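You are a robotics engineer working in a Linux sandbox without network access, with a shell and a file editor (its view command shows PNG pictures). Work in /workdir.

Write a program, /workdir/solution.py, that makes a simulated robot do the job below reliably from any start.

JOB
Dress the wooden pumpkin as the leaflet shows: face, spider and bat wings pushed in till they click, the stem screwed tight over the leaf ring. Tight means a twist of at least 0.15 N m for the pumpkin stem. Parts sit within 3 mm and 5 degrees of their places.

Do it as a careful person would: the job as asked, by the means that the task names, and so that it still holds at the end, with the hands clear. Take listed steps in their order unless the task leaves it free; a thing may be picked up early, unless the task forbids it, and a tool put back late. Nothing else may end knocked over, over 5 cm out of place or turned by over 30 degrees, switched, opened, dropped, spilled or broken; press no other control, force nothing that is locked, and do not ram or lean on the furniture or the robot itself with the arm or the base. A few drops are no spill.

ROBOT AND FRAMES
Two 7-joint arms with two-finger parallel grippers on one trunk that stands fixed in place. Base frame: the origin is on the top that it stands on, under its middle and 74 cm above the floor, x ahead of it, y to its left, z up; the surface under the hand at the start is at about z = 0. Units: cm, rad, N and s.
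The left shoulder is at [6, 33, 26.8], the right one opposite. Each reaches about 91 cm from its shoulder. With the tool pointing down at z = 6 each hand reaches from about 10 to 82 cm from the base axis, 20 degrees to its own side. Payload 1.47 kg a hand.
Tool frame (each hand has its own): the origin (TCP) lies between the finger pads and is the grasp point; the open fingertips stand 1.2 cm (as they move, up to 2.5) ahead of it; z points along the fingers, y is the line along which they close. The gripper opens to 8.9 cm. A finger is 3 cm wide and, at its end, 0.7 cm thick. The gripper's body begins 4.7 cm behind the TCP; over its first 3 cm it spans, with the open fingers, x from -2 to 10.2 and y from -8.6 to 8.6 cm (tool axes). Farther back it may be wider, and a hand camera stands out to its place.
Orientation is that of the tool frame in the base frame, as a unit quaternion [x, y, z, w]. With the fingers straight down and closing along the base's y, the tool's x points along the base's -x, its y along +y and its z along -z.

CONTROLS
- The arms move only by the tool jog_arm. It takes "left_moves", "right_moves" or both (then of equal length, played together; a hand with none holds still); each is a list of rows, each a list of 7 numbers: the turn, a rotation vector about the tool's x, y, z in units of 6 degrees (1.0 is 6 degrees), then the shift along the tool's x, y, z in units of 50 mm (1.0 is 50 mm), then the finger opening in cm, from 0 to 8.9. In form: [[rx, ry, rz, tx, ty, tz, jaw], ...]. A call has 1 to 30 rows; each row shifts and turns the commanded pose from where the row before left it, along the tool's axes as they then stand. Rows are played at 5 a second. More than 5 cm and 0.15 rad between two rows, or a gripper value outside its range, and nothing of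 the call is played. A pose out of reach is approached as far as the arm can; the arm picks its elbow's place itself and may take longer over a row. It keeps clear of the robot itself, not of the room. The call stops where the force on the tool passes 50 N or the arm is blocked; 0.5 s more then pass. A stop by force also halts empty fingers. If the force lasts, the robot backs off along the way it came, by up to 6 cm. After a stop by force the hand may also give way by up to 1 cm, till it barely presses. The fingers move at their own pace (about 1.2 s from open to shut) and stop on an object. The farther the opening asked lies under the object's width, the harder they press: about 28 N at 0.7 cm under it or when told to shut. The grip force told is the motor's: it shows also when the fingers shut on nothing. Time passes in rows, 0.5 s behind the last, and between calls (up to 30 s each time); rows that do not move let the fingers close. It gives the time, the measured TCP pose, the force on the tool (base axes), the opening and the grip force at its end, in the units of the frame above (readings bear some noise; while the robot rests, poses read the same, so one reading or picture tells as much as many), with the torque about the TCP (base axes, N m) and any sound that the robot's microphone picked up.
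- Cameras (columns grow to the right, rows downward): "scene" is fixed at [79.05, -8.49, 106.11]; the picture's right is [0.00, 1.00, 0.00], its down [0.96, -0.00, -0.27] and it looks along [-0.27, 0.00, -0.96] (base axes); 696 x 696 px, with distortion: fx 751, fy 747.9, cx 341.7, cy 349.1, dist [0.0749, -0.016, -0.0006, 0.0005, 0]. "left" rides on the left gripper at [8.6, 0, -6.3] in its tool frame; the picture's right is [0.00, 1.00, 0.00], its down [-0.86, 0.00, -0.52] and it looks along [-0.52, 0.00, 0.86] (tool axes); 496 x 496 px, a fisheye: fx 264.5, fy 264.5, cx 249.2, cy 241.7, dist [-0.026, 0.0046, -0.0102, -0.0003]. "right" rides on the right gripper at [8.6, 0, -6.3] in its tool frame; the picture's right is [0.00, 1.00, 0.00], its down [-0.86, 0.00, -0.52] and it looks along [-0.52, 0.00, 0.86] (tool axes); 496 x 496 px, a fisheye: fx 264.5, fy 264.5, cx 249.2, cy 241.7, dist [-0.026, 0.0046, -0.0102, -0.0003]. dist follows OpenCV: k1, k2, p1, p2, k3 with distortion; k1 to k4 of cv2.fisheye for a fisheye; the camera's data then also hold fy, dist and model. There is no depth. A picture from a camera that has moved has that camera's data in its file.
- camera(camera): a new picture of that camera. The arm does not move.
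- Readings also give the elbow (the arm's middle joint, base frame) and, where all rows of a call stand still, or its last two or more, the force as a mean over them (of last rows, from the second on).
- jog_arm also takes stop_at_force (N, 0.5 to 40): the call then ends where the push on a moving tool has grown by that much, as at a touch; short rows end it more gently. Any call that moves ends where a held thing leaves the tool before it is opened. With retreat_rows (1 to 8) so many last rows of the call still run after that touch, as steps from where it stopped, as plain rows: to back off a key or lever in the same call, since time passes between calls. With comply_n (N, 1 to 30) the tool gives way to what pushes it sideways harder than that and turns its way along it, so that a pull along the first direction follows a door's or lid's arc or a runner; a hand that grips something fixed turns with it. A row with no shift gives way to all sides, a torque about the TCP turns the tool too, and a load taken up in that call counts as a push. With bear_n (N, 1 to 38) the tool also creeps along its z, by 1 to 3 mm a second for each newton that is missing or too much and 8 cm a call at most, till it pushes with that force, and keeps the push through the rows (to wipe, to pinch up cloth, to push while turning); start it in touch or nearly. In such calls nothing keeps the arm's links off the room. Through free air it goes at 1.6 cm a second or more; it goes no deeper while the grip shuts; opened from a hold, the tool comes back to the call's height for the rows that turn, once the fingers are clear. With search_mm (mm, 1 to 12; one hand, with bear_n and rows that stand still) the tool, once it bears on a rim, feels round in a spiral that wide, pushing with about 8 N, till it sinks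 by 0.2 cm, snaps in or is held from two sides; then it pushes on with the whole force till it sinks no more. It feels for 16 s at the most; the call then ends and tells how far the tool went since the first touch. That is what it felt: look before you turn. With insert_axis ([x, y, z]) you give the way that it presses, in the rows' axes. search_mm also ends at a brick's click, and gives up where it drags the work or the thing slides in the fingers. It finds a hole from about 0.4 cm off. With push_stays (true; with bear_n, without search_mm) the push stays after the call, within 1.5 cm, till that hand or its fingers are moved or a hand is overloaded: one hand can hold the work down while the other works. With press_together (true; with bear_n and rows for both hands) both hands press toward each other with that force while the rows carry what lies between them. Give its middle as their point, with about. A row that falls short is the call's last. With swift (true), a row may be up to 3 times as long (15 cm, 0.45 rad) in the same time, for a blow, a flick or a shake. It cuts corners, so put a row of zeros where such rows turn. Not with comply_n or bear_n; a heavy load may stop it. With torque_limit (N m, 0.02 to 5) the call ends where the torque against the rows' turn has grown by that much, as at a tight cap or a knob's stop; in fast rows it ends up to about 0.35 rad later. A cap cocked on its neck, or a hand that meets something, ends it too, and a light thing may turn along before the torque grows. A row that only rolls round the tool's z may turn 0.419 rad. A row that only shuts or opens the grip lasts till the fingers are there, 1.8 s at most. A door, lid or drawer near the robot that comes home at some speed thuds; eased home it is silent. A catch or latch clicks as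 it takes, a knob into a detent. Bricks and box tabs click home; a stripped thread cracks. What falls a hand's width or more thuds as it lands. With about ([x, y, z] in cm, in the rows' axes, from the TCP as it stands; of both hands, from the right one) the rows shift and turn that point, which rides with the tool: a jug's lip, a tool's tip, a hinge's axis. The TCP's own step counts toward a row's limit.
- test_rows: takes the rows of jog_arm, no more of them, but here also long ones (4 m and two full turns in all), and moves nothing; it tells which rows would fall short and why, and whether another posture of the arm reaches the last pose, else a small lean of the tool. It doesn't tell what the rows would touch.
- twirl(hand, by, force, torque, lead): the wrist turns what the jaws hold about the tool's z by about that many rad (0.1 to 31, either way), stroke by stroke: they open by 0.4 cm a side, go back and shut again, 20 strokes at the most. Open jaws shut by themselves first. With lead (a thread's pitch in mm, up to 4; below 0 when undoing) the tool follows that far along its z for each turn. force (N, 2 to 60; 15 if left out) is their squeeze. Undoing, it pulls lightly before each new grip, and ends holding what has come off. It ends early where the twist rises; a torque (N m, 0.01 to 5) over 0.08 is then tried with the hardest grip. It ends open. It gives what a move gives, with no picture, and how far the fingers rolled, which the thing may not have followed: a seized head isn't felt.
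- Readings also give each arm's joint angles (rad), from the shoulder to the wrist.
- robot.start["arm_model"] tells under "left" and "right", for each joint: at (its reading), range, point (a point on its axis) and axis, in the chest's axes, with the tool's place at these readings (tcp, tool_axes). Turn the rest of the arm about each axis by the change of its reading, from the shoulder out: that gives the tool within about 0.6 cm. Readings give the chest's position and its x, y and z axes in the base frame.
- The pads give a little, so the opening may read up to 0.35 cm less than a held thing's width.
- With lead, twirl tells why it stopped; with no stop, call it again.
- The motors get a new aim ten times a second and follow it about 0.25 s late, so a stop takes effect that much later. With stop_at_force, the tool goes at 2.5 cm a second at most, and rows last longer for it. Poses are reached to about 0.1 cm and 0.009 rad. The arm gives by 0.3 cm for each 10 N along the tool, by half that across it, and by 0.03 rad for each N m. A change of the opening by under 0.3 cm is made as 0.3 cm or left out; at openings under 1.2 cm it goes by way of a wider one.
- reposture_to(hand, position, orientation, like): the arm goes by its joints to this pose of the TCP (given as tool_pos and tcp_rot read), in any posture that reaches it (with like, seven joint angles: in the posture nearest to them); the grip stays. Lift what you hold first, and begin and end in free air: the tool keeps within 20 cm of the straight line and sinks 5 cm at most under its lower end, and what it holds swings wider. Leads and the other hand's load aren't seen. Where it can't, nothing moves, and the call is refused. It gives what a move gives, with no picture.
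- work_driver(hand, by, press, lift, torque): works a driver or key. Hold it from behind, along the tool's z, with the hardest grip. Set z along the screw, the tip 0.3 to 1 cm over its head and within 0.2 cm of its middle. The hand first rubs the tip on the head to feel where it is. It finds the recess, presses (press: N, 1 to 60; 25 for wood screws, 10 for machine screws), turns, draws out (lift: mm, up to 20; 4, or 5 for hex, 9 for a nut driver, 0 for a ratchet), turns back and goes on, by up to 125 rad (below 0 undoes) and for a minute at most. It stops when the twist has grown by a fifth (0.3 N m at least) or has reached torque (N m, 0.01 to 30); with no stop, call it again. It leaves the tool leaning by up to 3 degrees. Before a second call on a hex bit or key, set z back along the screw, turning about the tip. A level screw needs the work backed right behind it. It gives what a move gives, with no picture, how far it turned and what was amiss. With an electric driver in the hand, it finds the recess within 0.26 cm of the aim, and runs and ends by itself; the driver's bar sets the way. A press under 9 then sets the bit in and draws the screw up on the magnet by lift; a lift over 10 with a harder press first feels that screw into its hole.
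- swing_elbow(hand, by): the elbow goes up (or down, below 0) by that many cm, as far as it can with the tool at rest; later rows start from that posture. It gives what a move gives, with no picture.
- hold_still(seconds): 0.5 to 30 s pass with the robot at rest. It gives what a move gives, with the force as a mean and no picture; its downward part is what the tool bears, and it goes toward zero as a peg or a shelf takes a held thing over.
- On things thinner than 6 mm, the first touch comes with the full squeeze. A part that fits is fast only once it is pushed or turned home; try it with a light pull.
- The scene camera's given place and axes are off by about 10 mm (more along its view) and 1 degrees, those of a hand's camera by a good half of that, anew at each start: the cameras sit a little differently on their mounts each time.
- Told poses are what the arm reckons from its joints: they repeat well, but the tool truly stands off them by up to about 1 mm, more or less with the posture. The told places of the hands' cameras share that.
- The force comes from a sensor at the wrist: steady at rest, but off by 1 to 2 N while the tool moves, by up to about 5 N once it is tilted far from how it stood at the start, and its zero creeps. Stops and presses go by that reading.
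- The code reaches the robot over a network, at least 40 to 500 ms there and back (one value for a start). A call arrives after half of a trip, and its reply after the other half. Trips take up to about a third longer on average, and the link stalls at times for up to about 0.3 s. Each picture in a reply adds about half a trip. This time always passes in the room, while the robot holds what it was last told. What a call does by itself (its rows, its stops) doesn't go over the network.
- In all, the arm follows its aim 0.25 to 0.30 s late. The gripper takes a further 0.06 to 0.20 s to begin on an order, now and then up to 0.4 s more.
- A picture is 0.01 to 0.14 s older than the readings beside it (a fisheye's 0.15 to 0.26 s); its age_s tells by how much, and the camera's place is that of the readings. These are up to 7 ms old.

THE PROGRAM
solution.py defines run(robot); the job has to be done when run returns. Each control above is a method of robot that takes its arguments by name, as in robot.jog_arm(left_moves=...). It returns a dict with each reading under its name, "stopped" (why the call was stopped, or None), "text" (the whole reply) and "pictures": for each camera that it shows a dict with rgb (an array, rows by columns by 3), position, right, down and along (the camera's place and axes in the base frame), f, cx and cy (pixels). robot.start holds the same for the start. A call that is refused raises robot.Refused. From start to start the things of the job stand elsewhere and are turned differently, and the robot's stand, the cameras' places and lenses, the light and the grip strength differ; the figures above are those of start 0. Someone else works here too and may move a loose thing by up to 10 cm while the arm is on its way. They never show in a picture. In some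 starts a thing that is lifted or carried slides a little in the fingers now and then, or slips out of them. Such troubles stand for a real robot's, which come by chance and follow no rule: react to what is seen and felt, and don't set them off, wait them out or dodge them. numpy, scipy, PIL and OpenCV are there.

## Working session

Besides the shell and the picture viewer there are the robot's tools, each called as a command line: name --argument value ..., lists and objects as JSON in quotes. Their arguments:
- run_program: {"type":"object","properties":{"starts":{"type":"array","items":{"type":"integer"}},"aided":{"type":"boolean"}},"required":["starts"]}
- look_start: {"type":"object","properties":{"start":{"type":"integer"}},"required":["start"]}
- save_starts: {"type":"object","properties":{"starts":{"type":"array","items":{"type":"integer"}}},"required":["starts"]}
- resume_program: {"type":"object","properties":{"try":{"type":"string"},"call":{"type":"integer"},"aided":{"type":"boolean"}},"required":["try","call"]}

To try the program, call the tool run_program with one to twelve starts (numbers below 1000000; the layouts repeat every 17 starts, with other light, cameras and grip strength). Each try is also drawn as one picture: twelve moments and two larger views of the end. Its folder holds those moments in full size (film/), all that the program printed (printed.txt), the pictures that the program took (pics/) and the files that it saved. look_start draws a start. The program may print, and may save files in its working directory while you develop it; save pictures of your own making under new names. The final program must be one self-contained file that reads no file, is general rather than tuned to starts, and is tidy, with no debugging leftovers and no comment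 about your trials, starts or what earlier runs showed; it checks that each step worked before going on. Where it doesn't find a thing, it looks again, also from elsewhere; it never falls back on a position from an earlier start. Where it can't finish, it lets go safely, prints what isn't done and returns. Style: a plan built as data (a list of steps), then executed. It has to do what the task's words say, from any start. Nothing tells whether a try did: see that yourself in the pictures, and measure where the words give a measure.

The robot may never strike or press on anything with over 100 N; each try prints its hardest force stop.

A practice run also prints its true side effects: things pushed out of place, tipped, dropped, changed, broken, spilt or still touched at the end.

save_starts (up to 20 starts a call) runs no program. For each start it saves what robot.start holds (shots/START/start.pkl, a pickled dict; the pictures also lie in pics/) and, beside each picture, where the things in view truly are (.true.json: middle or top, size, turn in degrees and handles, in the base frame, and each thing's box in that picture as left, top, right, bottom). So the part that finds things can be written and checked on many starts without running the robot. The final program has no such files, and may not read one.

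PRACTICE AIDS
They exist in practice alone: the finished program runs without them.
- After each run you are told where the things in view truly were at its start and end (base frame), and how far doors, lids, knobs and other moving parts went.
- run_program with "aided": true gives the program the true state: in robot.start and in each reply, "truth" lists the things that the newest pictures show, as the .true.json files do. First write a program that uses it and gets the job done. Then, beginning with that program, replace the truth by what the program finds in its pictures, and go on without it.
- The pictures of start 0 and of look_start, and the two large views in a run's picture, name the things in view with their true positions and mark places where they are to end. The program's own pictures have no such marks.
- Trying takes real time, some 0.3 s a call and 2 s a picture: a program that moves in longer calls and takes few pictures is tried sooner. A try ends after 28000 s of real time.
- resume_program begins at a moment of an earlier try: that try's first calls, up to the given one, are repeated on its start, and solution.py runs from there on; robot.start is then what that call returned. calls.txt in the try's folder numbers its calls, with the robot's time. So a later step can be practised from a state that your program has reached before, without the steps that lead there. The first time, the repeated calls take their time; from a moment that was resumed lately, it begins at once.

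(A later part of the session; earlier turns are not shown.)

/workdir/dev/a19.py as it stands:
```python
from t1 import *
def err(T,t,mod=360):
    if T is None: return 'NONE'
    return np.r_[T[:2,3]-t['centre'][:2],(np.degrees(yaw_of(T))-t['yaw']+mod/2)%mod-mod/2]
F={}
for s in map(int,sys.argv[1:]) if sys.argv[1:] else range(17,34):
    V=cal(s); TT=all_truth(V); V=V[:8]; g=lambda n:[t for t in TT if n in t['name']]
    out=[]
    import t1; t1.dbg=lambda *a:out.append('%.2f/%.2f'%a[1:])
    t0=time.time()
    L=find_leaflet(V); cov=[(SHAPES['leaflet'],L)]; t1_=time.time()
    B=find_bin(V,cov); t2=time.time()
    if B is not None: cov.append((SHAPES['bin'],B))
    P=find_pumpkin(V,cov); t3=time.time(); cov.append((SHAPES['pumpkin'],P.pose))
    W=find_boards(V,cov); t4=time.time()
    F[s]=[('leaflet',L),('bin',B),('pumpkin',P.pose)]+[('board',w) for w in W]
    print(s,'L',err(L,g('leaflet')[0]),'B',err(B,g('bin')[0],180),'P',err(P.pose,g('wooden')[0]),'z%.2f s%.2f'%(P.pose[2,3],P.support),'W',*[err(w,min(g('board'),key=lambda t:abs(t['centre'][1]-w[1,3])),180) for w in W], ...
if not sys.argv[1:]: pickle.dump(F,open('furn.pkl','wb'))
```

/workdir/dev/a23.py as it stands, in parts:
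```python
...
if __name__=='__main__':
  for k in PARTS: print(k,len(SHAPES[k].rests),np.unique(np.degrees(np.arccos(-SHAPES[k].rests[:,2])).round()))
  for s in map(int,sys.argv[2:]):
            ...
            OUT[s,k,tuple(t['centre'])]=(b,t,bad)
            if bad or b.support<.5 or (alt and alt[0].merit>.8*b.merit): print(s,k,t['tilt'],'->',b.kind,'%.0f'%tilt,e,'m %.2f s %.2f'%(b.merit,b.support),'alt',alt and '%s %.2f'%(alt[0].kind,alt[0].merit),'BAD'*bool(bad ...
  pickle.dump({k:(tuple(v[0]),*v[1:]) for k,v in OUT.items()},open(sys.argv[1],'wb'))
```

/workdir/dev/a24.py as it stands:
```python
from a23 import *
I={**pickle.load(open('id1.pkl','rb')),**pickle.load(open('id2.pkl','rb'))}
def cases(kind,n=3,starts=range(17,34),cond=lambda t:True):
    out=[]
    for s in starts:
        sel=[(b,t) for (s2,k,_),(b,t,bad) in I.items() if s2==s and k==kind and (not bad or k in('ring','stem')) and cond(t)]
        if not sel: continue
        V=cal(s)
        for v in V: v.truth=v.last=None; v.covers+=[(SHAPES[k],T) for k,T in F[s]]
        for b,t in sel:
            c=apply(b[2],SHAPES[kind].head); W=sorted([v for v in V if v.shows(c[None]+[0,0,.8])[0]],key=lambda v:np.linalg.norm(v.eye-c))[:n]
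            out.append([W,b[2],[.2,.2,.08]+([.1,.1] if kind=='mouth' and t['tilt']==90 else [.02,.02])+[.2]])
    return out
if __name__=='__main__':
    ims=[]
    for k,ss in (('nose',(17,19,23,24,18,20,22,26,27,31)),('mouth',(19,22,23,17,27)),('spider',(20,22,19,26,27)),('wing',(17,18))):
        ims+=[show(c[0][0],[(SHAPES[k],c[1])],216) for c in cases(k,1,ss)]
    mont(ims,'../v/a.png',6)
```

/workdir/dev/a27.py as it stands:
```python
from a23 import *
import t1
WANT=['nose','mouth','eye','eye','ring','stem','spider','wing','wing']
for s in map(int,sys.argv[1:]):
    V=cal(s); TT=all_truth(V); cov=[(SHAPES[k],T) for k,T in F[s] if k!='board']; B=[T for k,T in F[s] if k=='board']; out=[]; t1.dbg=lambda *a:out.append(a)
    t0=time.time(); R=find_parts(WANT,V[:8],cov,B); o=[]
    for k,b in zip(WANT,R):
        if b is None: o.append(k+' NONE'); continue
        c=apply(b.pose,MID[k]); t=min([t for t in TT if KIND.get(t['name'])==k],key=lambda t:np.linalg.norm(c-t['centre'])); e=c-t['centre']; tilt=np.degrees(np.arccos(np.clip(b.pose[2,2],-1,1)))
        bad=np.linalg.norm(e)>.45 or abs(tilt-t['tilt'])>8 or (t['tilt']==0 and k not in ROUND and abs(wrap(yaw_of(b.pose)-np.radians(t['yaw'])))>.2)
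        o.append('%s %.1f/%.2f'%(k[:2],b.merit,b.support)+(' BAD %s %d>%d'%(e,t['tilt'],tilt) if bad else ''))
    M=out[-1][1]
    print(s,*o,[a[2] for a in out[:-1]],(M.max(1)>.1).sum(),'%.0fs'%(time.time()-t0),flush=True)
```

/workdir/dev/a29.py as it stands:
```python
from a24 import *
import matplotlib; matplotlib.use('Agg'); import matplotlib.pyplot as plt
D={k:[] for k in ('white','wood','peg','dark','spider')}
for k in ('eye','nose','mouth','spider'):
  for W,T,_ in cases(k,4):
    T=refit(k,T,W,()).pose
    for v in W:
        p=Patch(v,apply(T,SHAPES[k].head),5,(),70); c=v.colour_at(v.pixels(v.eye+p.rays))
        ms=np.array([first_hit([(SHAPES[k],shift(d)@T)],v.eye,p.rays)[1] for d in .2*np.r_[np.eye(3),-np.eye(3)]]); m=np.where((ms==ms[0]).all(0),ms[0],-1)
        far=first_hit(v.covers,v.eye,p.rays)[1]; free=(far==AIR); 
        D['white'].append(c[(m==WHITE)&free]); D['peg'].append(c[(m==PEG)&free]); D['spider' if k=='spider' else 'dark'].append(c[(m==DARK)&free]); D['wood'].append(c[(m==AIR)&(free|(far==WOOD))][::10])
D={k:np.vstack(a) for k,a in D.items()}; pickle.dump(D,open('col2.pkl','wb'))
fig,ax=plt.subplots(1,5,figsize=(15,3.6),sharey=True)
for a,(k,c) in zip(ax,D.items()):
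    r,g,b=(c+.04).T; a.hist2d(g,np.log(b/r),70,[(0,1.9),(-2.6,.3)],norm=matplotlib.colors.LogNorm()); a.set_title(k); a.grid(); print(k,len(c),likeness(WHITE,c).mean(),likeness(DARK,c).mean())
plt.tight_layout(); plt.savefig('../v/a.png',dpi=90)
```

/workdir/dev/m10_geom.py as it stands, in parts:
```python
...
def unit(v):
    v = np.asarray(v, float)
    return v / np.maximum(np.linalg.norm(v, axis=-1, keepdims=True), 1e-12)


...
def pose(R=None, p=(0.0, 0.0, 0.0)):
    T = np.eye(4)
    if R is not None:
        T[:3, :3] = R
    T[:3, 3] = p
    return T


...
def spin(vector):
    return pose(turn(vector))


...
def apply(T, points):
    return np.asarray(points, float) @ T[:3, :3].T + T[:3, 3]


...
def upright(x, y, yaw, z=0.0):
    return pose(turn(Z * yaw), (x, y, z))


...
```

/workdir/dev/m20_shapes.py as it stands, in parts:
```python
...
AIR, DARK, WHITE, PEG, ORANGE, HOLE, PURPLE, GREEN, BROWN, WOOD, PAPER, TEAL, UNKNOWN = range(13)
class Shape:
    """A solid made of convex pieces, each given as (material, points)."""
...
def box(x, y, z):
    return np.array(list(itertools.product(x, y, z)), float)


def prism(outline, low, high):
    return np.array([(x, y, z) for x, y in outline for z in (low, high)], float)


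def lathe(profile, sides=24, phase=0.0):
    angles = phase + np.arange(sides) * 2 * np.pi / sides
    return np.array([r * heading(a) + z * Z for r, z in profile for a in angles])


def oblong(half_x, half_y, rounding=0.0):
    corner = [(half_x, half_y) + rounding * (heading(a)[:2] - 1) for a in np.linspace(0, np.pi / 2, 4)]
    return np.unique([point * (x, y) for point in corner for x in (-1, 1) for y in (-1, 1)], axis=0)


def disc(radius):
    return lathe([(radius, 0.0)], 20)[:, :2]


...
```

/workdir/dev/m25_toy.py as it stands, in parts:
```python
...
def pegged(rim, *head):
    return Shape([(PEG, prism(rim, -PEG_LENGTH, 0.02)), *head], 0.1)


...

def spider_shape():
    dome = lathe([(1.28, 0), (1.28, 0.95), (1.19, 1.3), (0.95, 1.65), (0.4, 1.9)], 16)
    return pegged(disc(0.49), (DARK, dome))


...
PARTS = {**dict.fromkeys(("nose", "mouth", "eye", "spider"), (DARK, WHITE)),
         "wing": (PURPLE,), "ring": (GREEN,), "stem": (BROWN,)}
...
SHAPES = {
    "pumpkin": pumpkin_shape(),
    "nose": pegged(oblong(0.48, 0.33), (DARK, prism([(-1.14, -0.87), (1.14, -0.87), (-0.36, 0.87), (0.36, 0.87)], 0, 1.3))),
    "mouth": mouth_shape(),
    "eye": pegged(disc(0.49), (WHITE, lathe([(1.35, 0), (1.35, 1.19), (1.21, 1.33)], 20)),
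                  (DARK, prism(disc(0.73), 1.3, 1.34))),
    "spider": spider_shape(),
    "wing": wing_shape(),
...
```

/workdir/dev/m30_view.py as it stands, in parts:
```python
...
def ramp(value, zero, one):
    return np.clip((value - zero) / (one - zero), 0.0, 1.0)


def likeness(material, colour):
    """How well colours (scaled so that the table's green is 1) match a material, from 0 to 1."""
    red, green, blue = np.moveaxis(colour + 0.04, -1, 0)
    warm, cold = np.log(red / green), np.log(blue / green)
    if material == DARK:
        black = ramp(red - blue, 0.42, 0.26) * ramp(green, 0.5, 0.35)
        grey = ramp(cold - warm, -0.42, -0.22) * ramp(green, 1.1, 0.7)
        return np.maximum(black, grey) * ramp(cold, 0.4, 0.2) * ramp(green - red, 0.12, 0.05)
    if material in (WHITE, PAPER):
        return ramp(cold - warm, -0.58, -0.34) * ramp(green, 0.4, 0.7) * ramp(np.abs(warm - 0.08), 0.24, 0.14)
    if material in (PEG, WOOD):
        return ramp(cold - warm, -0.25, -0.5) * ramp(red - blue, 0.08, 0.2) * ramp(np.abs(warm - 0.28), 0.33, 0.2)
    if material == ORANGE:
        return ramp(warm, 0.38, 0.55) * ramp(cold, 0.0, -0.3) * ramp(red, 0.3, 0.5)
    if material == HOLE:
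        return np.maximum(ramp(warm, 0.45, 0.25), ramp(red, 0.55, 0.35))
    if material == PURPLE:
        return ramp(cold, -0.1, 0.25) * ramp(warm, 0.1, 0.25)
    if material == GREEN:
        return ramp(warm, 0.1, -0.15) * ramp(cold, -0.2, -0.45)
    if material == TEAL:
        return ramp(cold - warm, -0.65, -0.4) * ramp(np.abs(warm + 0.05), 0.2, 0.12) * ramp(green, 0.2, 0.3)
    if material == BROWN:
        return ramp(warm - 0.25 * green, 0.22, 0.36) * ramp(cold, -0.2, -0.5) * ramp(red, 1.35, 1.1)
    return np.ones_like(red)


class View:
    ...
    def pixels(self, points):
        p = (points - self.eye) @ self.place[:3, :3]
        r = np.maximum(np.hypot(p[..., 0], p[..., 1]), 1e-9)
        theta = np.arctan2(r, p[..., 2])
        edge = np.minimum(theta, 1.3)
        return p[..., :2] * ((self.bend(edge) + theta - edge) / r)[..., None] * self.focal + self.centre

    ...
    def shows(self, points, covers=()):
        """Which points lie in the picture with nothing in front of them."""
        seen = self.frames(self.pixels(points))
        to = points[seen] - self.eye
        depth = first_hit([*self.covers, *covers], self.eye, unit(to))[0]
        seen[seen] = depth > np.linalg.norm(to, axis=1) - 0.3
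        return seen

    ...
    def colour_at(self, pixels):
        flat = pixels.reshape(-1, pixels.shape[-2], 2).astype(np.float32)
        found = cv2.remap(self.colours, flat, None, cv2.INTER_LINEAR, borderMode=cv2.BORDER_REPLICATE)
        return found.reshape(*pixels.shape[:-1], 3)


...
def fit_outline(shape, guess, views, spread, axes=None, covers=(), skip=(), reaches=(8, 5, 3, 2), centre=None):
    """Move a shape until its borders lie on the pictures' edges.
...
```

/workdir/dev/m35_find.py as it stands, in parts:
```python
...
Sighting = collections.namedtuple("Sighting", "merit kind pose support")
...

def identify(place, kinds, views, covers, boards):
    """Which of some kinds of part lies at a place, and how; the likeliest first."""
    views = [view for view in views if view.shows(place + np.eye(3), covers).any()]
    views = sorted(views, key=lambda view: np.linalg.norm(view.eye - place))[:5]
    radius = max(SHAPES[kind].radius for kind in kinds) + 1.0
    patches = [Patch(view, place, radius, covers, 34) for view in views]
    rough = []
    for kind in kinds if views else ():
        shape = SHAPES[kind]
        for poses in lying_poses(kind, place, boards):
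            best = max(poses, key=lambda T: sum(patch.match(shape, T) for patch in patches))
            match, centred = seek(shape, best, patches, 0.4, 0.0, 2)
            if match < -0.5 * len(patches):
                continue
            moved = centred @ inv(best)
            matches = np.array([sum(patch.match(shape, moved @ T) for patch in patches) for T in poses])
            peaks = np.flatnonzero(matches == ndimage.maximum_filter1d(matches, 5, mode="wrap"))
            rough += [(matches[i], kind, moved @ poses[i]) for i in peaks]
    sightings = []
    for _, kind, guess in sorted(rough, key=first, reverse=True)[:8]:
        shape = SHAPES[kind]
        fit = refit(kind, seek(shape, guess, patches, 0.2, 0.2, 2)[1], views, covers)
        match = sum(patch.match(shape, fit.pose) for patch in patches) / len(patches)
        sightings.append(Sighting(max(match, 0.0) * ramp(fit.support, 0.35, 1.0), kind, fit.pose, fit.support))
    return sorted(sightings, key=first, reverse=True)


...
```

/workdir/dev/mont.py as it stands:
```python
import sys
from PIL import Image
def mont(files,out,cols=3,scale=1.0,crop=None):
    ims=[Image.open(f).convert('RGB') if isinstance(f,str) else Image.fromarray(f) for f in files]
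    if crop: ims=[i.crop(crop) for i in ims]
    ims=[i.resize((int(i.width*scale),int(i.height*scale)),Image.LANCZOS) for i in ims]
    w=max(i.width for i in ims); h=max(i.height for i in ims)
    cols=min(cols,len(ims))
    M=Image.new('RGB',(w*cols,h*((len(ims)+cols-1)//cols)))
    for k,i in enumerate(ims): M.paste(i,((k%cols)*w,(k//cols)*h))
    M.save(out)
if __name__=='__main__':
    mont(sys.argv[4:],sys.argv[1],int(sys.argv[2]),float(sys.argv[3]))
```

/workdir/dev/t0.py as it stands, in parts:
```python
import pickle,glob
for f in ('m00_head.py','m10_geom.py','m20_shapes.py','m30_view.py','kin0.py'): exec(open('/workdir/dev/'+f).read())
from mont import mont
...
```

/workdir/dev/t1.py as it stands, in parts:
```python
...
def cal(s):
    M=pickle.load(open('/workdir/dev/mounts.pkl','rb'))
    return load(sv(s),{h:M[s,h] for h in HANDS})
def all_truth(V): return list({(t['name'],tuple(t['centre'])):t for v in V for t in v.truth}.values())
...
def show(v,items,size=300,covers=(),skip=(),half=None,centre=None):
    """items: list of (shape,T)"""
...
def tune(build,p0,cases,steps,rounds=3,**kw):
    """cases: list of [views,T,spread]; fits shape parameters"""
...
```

View /workdir/v/a.png

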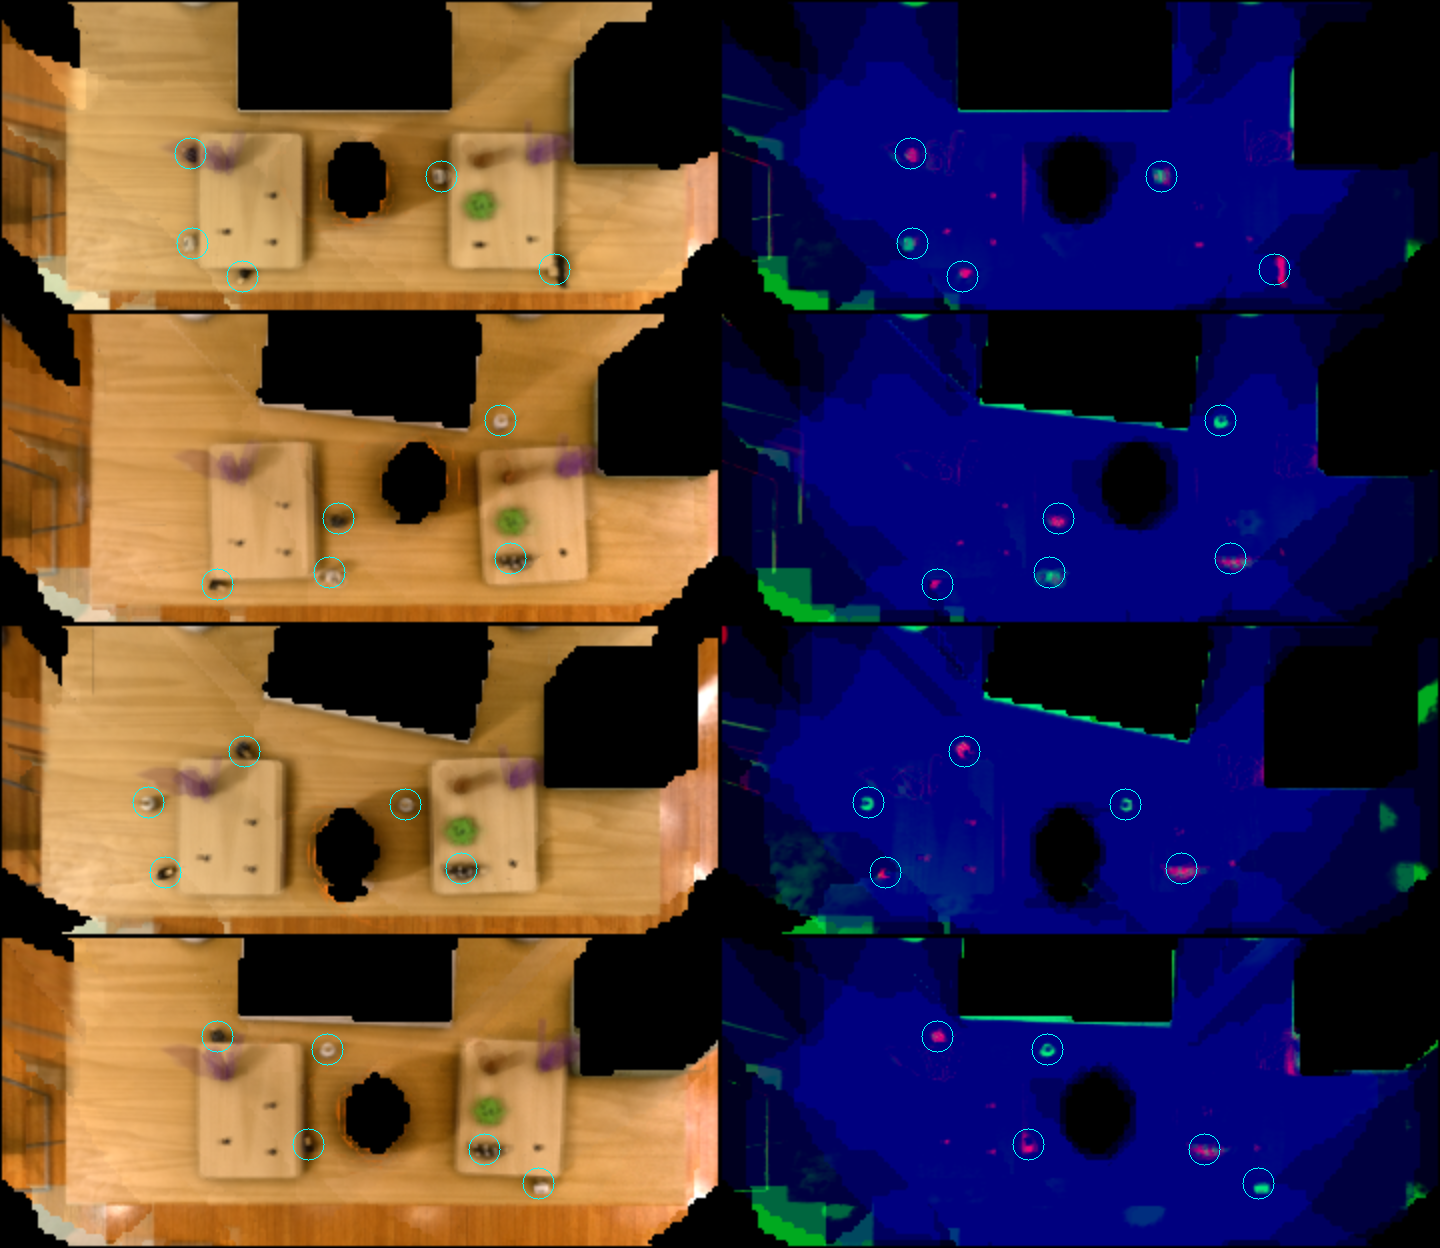

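```bash
cd /workdir/dev; sed -i '/matplotlib;/d; /^fig,ax/,$d' a29.py; cat >> a29.py <<'E'
for k,c in D.items():
    r,g,b=(c+.04).T; print(k,len(c),'W %.2f D %.2f'%(likeness(WHITE,c).mean(),likeness(DARK,c).mean()))
    for lo,hi in ((0,.3),(.3,.45),(.45,.6),(.6,.75),(.75,.9),(.9,1.1),(1.1,2.5)):
        m=(g>lo)&(g<hi)
        if m.mean()>.004: print('  ',lo,'%.2f'%m.mean(),np.percentile(np.log(b/r)[m],[3,15,50,85,97]),'warm',np.percentile(np.log(r/g)[m],[5,95]),'W %.2f D %.2f'%(likeness(WHITE,c[m]).mean(),likeness(DARK,c[m]).mean()))
E
python a29.py
```

```text
white 16797 W 0.88 D 0.02
   0.3 0.01 [-1.8  -1.61 -1.28 -0.9  -0.71] warm [0.22 0.45] W 0.00 D 0.18
   0.45 0.03 [-1.14 -1.   -0.72 -0.55 -0.42] warm [0.07 0.35] W 0.04 D 0.02
   0.6 0.04 [-0.83 -0.69 -0.53 -0.41 -0.34] warm [0.07 0.28] W 0.28 D 0.04
   0.75 0.07 [-0.62 -0.53 -0.43 -0.34 -0.29] warm [0.07 0.23] W 0.60 D 0.10
   0.9 0.15 [-0.5  -0.42 -0.35 -0.28 -0.24] warm [0.08 0.18] W 0.86 D 0.08
   1.1 0.70 [-0.37 -0.32 -0.27 -0.21 -0.16] warm [0.07 0.15] W 0.99 D 0.00
wood 100735 W 0.01 D 0.01
   0 0.01 [-2.4  -2.23 -2.03 -1.71 -1.03] warm [0.37 0.64] W 0.00 D 0.50
   0.3 0.03 [-2.53 -2.33 -2.04 -1.69 -1.06] warm [0.33 0.56] W 0.00 D 0.02
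   0.45 0.07 [-2.38 -2.11 -1.73 -1.35 -1.04] warm [0.29 0.56] W 0.00 D 0.00
   0.6 0.11 [-2.07 -1.75 -1.36 -1.08 -0.88] warm [0.27 0.55] W 0.00 D 0.00
   0.75 0.17 [-1.54 -1.3  -1.08 -0.89 -0.76] warm [0.24 0.4 ] W 0.00 D 0.00
   0.9 0.38 [-1.19 -1.02 -0.84 -0.7  -0.63] warm [0.2  0.34] W 0.00 D 0.00
   1.1 0.23 [-0.9  -0.76 -0.66 -0.59 -0.49] warm [0.17 0.29] W 0.03 D 0.00
peg 8216 W 0.01 D 0.01
   0 0.01 [-2.21 -2.06 -1.92 -1.59 -1.25] warm [0.34 0.61] W 0.00 D 0.70
   0.3 0.04 [-2.33 -2.14 -1.85 -1.46 -1.08] warm [0.28 0.51] W 0.00 D 0.05
   0.45 0.08 [-1.82 -1.56 -1.28 -1.06 -0.87] warm [0.25 0.4 ] W 0.00 D 0.00
   0.6 0.13 [-1.43 -1.23 -1.03 -0.89 -0.74] warm [0.22 0.37] W 0.00 D 0.00
   0.75 0.19 [-1.2  -1.03 -0.9  -0.78 -0.67] warm [0.21 0.34] W 0.00 D 0.00
   0.9 0.27 [-0.99 -0.87 -0.75 -0.66 -0.6 ] warm [0.2 0.3] W 0.00 D 0.00
   1.1 0.28 [-0.82 -0.74 -0.66 -0.59 -0.52] warm [0.18 0.27] W 0.03 D 0.00
dark 12513 W 0.01 D 0.96
   0 0.91 [-1.84 -1.58 -1.07 -0.7  -0.48] warm [0.13 0.55] W 0.00 D 0.99
   0.3 0.06 [-1.7  -1.18 -0.49 -0.31 -0.24] warm [0.05 0.35] W 0.01 D 0.78
   0.45 0.02 [-0.74 -0.44 -0.33 -0.25 -0.18] warm [0.05 0.2 ] W 0.33 D 0.47
   0.6 0.01 [-0.68 -0.43 -0.24 -0.19 -0.17] warm [0.04 0.22] W 0.69 D 0.72
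spider 7187 W 0.14 D 0.90
   0 0.58 [-1.76 -1.5  -0.99 -0.55 -0.39] warm [0.12 0.55] W 0.00 D 0.99
   0.3 0.19 [-0.91 -0.6  -0.39 -0.27 -0.21] warm [0.06 0.27] W 0.02 D 0.84
   0.45 0.13 [-0.53 -0.38 -0.27 -0.2  -0.15] warm [0.04 0.16] W 0.38 D 0.68
   0.6 0.07 [-0.41 -0.31 -0.22 -0.16 -0.11] warm [0.03 0.13] W 0.84 D 0.81
   0.75 0.03 [-0.33 -0.22 -0.18 -0.12 -0.08] warm [0.03 0.11] W 0.99 D 0.67
   0.9 0.01 [-0.34 -0.29 -0.16 -0.07 -0.05] warm [0.03 0.11] W 1.00 D 0.31
```

```bash
cd /workdir/dev; python - <<'E'
s=open('m30_view.py').read()
a=s.index("    if material == DARK:"); b=s.index("    if material in (PEG, WOOD):\n        return ramp(cold")
s=s[:a]+'''    tan = (warm - cold) * np.minimum(green, 1.2)
    if material == DARK:
        black = ramp(red - blue, 0.42, 0.26) * ramp(green, 0.5, 0.35) * ramp(warm - cold, 2.15, 1.75)
        grey = ramp(tan, 0.34, 0.22) * ramp(green, 1.1, 0.7)
        return np.maximum(black, grey) * ramp(cold, 0.4, 0.2) * ramp(green - red, 0.12, 0.05)
    if material in (WHITE, PAPER):
        return ramp(tan, 0.66, 0.44) * ramp(green, 0.35, 0.55) * ramp(np.abs(warm - 0.12), 0.3, 0.2)
'''+s[b:]
a=s.index("        return ramp(cold - warm, -0.65, -0.4)"); b=s.index("    if material == BROWN")
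s=s[:a]+"        return ramp(tan, 0.6, 0.4) * ramp(np.abs(warm + 0.03), 0.22, 0.14) * ramp(green, 0.2, 0.3)\n"+s[b:]
open('m30_view.py','w').write(s)
E
cat > a26.py <<'E'
from t1 import *
A=0;N=1e-9
prof=[(1.28,z) for z in (.15,.3,.45,.6,.75,.95)]+[(1.24,1.12),(1.19,1.3),(1.08,1.48),(.95,1.65),(.8,1.75),(.62,1.83),(.4,1.9)]
P=lathe(prof,180)
for s in range(17,34):
    V=cal(s)
    for t in all_truth(V):
        if t['name']=='toy spider' and t['tilt']==0:
            T=upright(*t['centre'][:2],np.radians(t['yaw']),2.2); c=apply(T,(0,0,1.5))
            W=sorted([v for v in V if v.shows(c[None])[0]],key=lambda v:np.linalg.norm(v.eye-c))[:4]
            T=fit_outline(SHAPES['spider'],T,W,[.2,.2,.05,.001,.001,.001]).pose
            for v in W:
                p=apply(T,P); w=ramp((unit(p-apply(T,(0,0,.6)))*unit(v.eye-p)).sum(1),.3,.7)
                A=A+w*v.colour_at(v.pixels(p))[:,2]; N=N+w
im=(A/N).reshape(-1,180)
from scipy.signal import find_peaks
for (r,z),row in zip(prof,im):
    k=find_peaks(np.tile(row,3),prominence=.06)[0]; k=k[(k>=180)&(k<360)]-180; print(r,z,k*2,row[k].round(1),'%.2f'%row.min())
E
python a26.py
```

```text
1.28 0.15 [] [] 0.00
1.28 0.3 [156 196 234] [0.1 0.2 0.1] 0.00
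1.28 0.45 [ 54 128 160 200 234 308 336] [0.1 0.1 0.3 0.3 0.4 0.1 0.1] 0.00
1.28 0.6 [ 18  56 130 162 200 234 310 338] [0.1 0.1 0.3 0.4 0.4 0.4 0.2 0.1] 0.00
1.28 0.75 [ 16  54 130 162 200 234 310] [0.1 0.1 0.3 0.4 0.4 0.4 0.2] 0.00
1.28 0.95 [ 16  54 128 164 200 234 310 342] [0.1 0.2 0.4 0.5 0.5 0.4 0.2 0.1] 0.01
1.24 1.12 [ 18  54 128 164 200 234 310 342] [0.2 0.2 0.4 0.5 0.5 0.5 0.3 0.1] 0.01
1.19 1.3 [ 18  54 128 164 200 234 308 342] [0.2 0.3 0.4 0.6 0.5 0.5 0.3 0.2] 0.02
1.08 1.48 [ 20  54 128 164 200 234 250 288 344] [0.2 0.3 0.5 0.6 0.5 0.5 0.6 0.5 0.2] 0.03
0.95 1.65 [ 20  54 128 162 198 248 286 344] [0.3 0.4 0.5 0.6 0.6 1.1 1.  0.3] 0.04
0.8 1.75 [ 20  54 128 162 198 250 290 342] [0.3 0.5 0.5 0.6 0.6 0.9 0.9 0.3] 0.07
0.62 1.83 [ 20  56 128 164 200 234 308 344] [0.4 0.5 0.5 0.6 0.5 0.5 0.5 0.4] 0.10
0.4 1.9 [ 22  54 132 166 232 312] [0.5 0.5 0.6 0.6 0.5 0.5] 0.11
```

```bash
cd /workdir/dev
python - <<'E'
s=open('m25_toy.py').read()
s=s.replace('''def spider_shape():
    dome = lathe([(1.28, 0), (1.28, 0.95), (1.19, 1.3), (0.95, 1.65), (0.4, 1.9)], 16)
    return pegged(disc(0.49), (DARK, dome))
''','''def spider_paint():
    """Rings of dots on the spider's back, and how bright its painted legs and eyes make each."""
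    rings = [(1.28, 0.2), (1.28, 0.7), (1.26, 1.05), (1.19, 1.3), (1.06, 1.5), (0.93, 1.66), (0.75, 1.78)]
    dots = lathe(rings, 180).reshape(len(rings), 180, 3)
    around = np.arctan2(dots[..., 1], dots[..., 0])
    legs = (np.cos(10 * around) < -0.6) & (np.abs(np.cos(around)) > 0.3) & (dots[..., 2] > 0.45)
    eyes = np.min([np.linalg.norm(dots - (x, -0.87, 1.67), axis=2) for x in (-0.3, 0.3)], axis=0) < 0.23
    return dots, np.maximum(0.4 * legs, eyes)
''').replace('"spider": spider_shape(),','"spider": pegged(disc(0.49), (DARK, lathe([(1.28, 0), (1.28, 0.95), (1.19, 1.3), (0.95, 1.65), (0.4, 1.9)], 16))),')
open('m25_toy.py','w').write(s)
s=open('m35_find.py').read()
s=s.replace('''def identify(place''','''def spider_turn(T, views, covers):
    """Turn a spider about its peg until its legs and eyes are where the views show them: the agreement and the pose."""
    dots, paint = spider_paint()
    turned = np.array([np.roll(paint, k, axis=1) for k in range(paint.shape[1])])
    points, normals = apply(T, dots), unit(dots - np.minimum(dots[..., 2:], 0.8) * Z) @ T[:3, :3].T
    agreement, total = np.zeros(len(turned)), 1e-9
    for view in views:
        weight = ramp((unit(view.eye - points) * normals).sum(2), 0.3, 0.6) * view.shows(points, covers) + 1e-9
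        a, b = (v - (v * weight).sum((-2, -1), keepdims=True) / weight.sum()
                for v in (turned, view.colour_at(view.pixels(points))[..., 2]))
        share = weight.sum() / np.linalg.norm(view.eye - T[:3, 3]) ** 2
        agreement += share * (weight * a * b).sum((1, 2)) / np.sqrt((weight * a * a).sum((1, 2)) * (weight * b * b).sum() + 1e-9)
        total += share
    return agreement.max() / total, T @ spin(Z * 2 * np.pi * agreement.argmax() / len(turned))


def identify(place''')
s=s.replace('''        sightings.append(Sighting(max(match, 0.0) * ramp(fit.support, 0.35, 1.0), kind, fit.pose, fit.support))''','''        agreement, T = spider_turn(fit.pose, views, covers) if kind == "spider" else (0.5, fit.pose)
        sightings.append(Sighting(max(match, 0.0) * ramp(fit.support, 0.35, 1.0) * (0.25 + 1.5 * agreement), kind, T, fit.support + 100*round(agreement*100)*(kind=="spider")))''')
open('m35_find.py','w').write(s)
s=open('a23.py').read()
s=s.replace("  for k in PARTS: print(k,len","  for k in []: print(k,len").replace("if bad or b.support<.5","if k=='spider' or bad or b.support<.5").replace("or s<21","or s<19")
open('a23.py','w').write(s)
E
cat > a18.py <<'E'
from t1 import *
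def binn(p): return Shape([(TEAL,np.vstack([prism(oblong(p[0],p[1],p[2]),p[4]-.4,p[4]),prism(oblong(p[0]-p[3],p[1]-p[3],p[2]),0,0)])),(UNKNOWN,box((1-p[0],p[0]-1),(1-p[1],p[1]-1),(7,p[4]+.1)))],.5)
B=[]
for s in range(17,34):
    V=cal(s); t=[t for t in all_truth(V) if 'bin' in t['name']][0]
    B.append([[v for v in V if v.cam=='left'],upright(*t['centre'][:2],np.radians(t['yaw'])),[.08,.08,.03,.001,.001,.005]])
p=tune(binn,(11.3,10.4,1.5,1,7.5),B,np.array([.1,.1,.3,.1,.1]),rounds=5)
mont([show(v,[(binn(p),B[i][3].pose)],330,half=150) for i in (4,11) for v in B[i][0][:3]],'../v/a.png',3)
E
(python a23.py id1.pkl 17 18 19 20 21 22 23 24 25 26 > o1.txt 2>&1 & (python a18.py; python a23.py id2.pkl 27 28 29 30 31 32 33) > o2.txt 2>&1; wait); cat o1.txt o2.txt
```

```text
17 spider 90 -> spider 96 [ 0.14 -0.06 -0.17] m 1.63 s 4200.65 alt spider 0.16  2.4s
18 spider 90 -> spider 88 [ 0.02 -0.02 -0.01] m 2.87 s 4800.78 alt spider 0.48  2.5s
19 spider 90 -> spider 89 [-0.14 -0.08 -0.03] m 1.91 s 5400.69 alt nose 0.45  2.2s
20 spider 0 -> spider 1 [ 0.03  0.05 -0.03] m 3.22 s 7300.73 alt spider 0.10  2.1s
21 spider 90 -> spider 94 [0.14 0.09 0.21] m 1.32 s 6300.62 alt nose 0.22  2.3s
22 spider 0 -> spider 1 [0.06 0.03 0.04] m 3.44 s 6200.78 alt spider 0.25  2.3s
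23 spider 90 -> spider 91 [ 0.23 -0.08  0.04] m 2.75 s 6300.78 alt spider 0.65  2.4s
24 spider 90 -> spider 95 [0.08 0.04 0.04] m 2.14 s 7400.74 alt nose 0.29  2.6s
25 spider 90 -> spider 88 [-0.04  0.04  0.  ] m 2.65 s 7200.75 alt spider 0.53  2.8s
26 spider 90 -> spider 93 [ 0.06 -0.1   0.04] m 2.01 s 6000.67 alt spider 0.31  2.6s
p [11.77 10.54  2.18  0.55  7.13] 
sd [0.01 0.01 0.01 0.01 0.01] med 0.42 [0.52 0.65 0.74]
27 spider 90 -> spider 88 [0.08 0.08 0.05] m 3.26 s 5600.79 alt spider 0.43  2.2s
28 spider 90 -> spider 99 [-0.17 -0.12  0.09] m 1.16 s 5200.59 alt nose 0.49 BAD 2.9s
29 spider 90 -> spider 90 [0.   0.04 0.04] m 2.91 s 7100.74 alt nose 0.38  2.9s
30 spider 90 -> spider 87 [-0.07  0.11  0.05] m 1.58 s 5600.59 alt nose 0.13  2.8s
31 spider 0 -> spider 0 [-0.09 -0.1  -0.05] m 3.67 s 7400.75 alt spider 0.28  2.3s
32 spider 0 -> spider 1 [ 0.01 -0.14 -0.21] m 2.74 s 5700.75 alt nose 0.00  2.3s
33 spider 90 -> spider 88 [-0.01 -0.01 -0.09] m 2.35 s 6700.74 alt nose 0.57  2.7s
```

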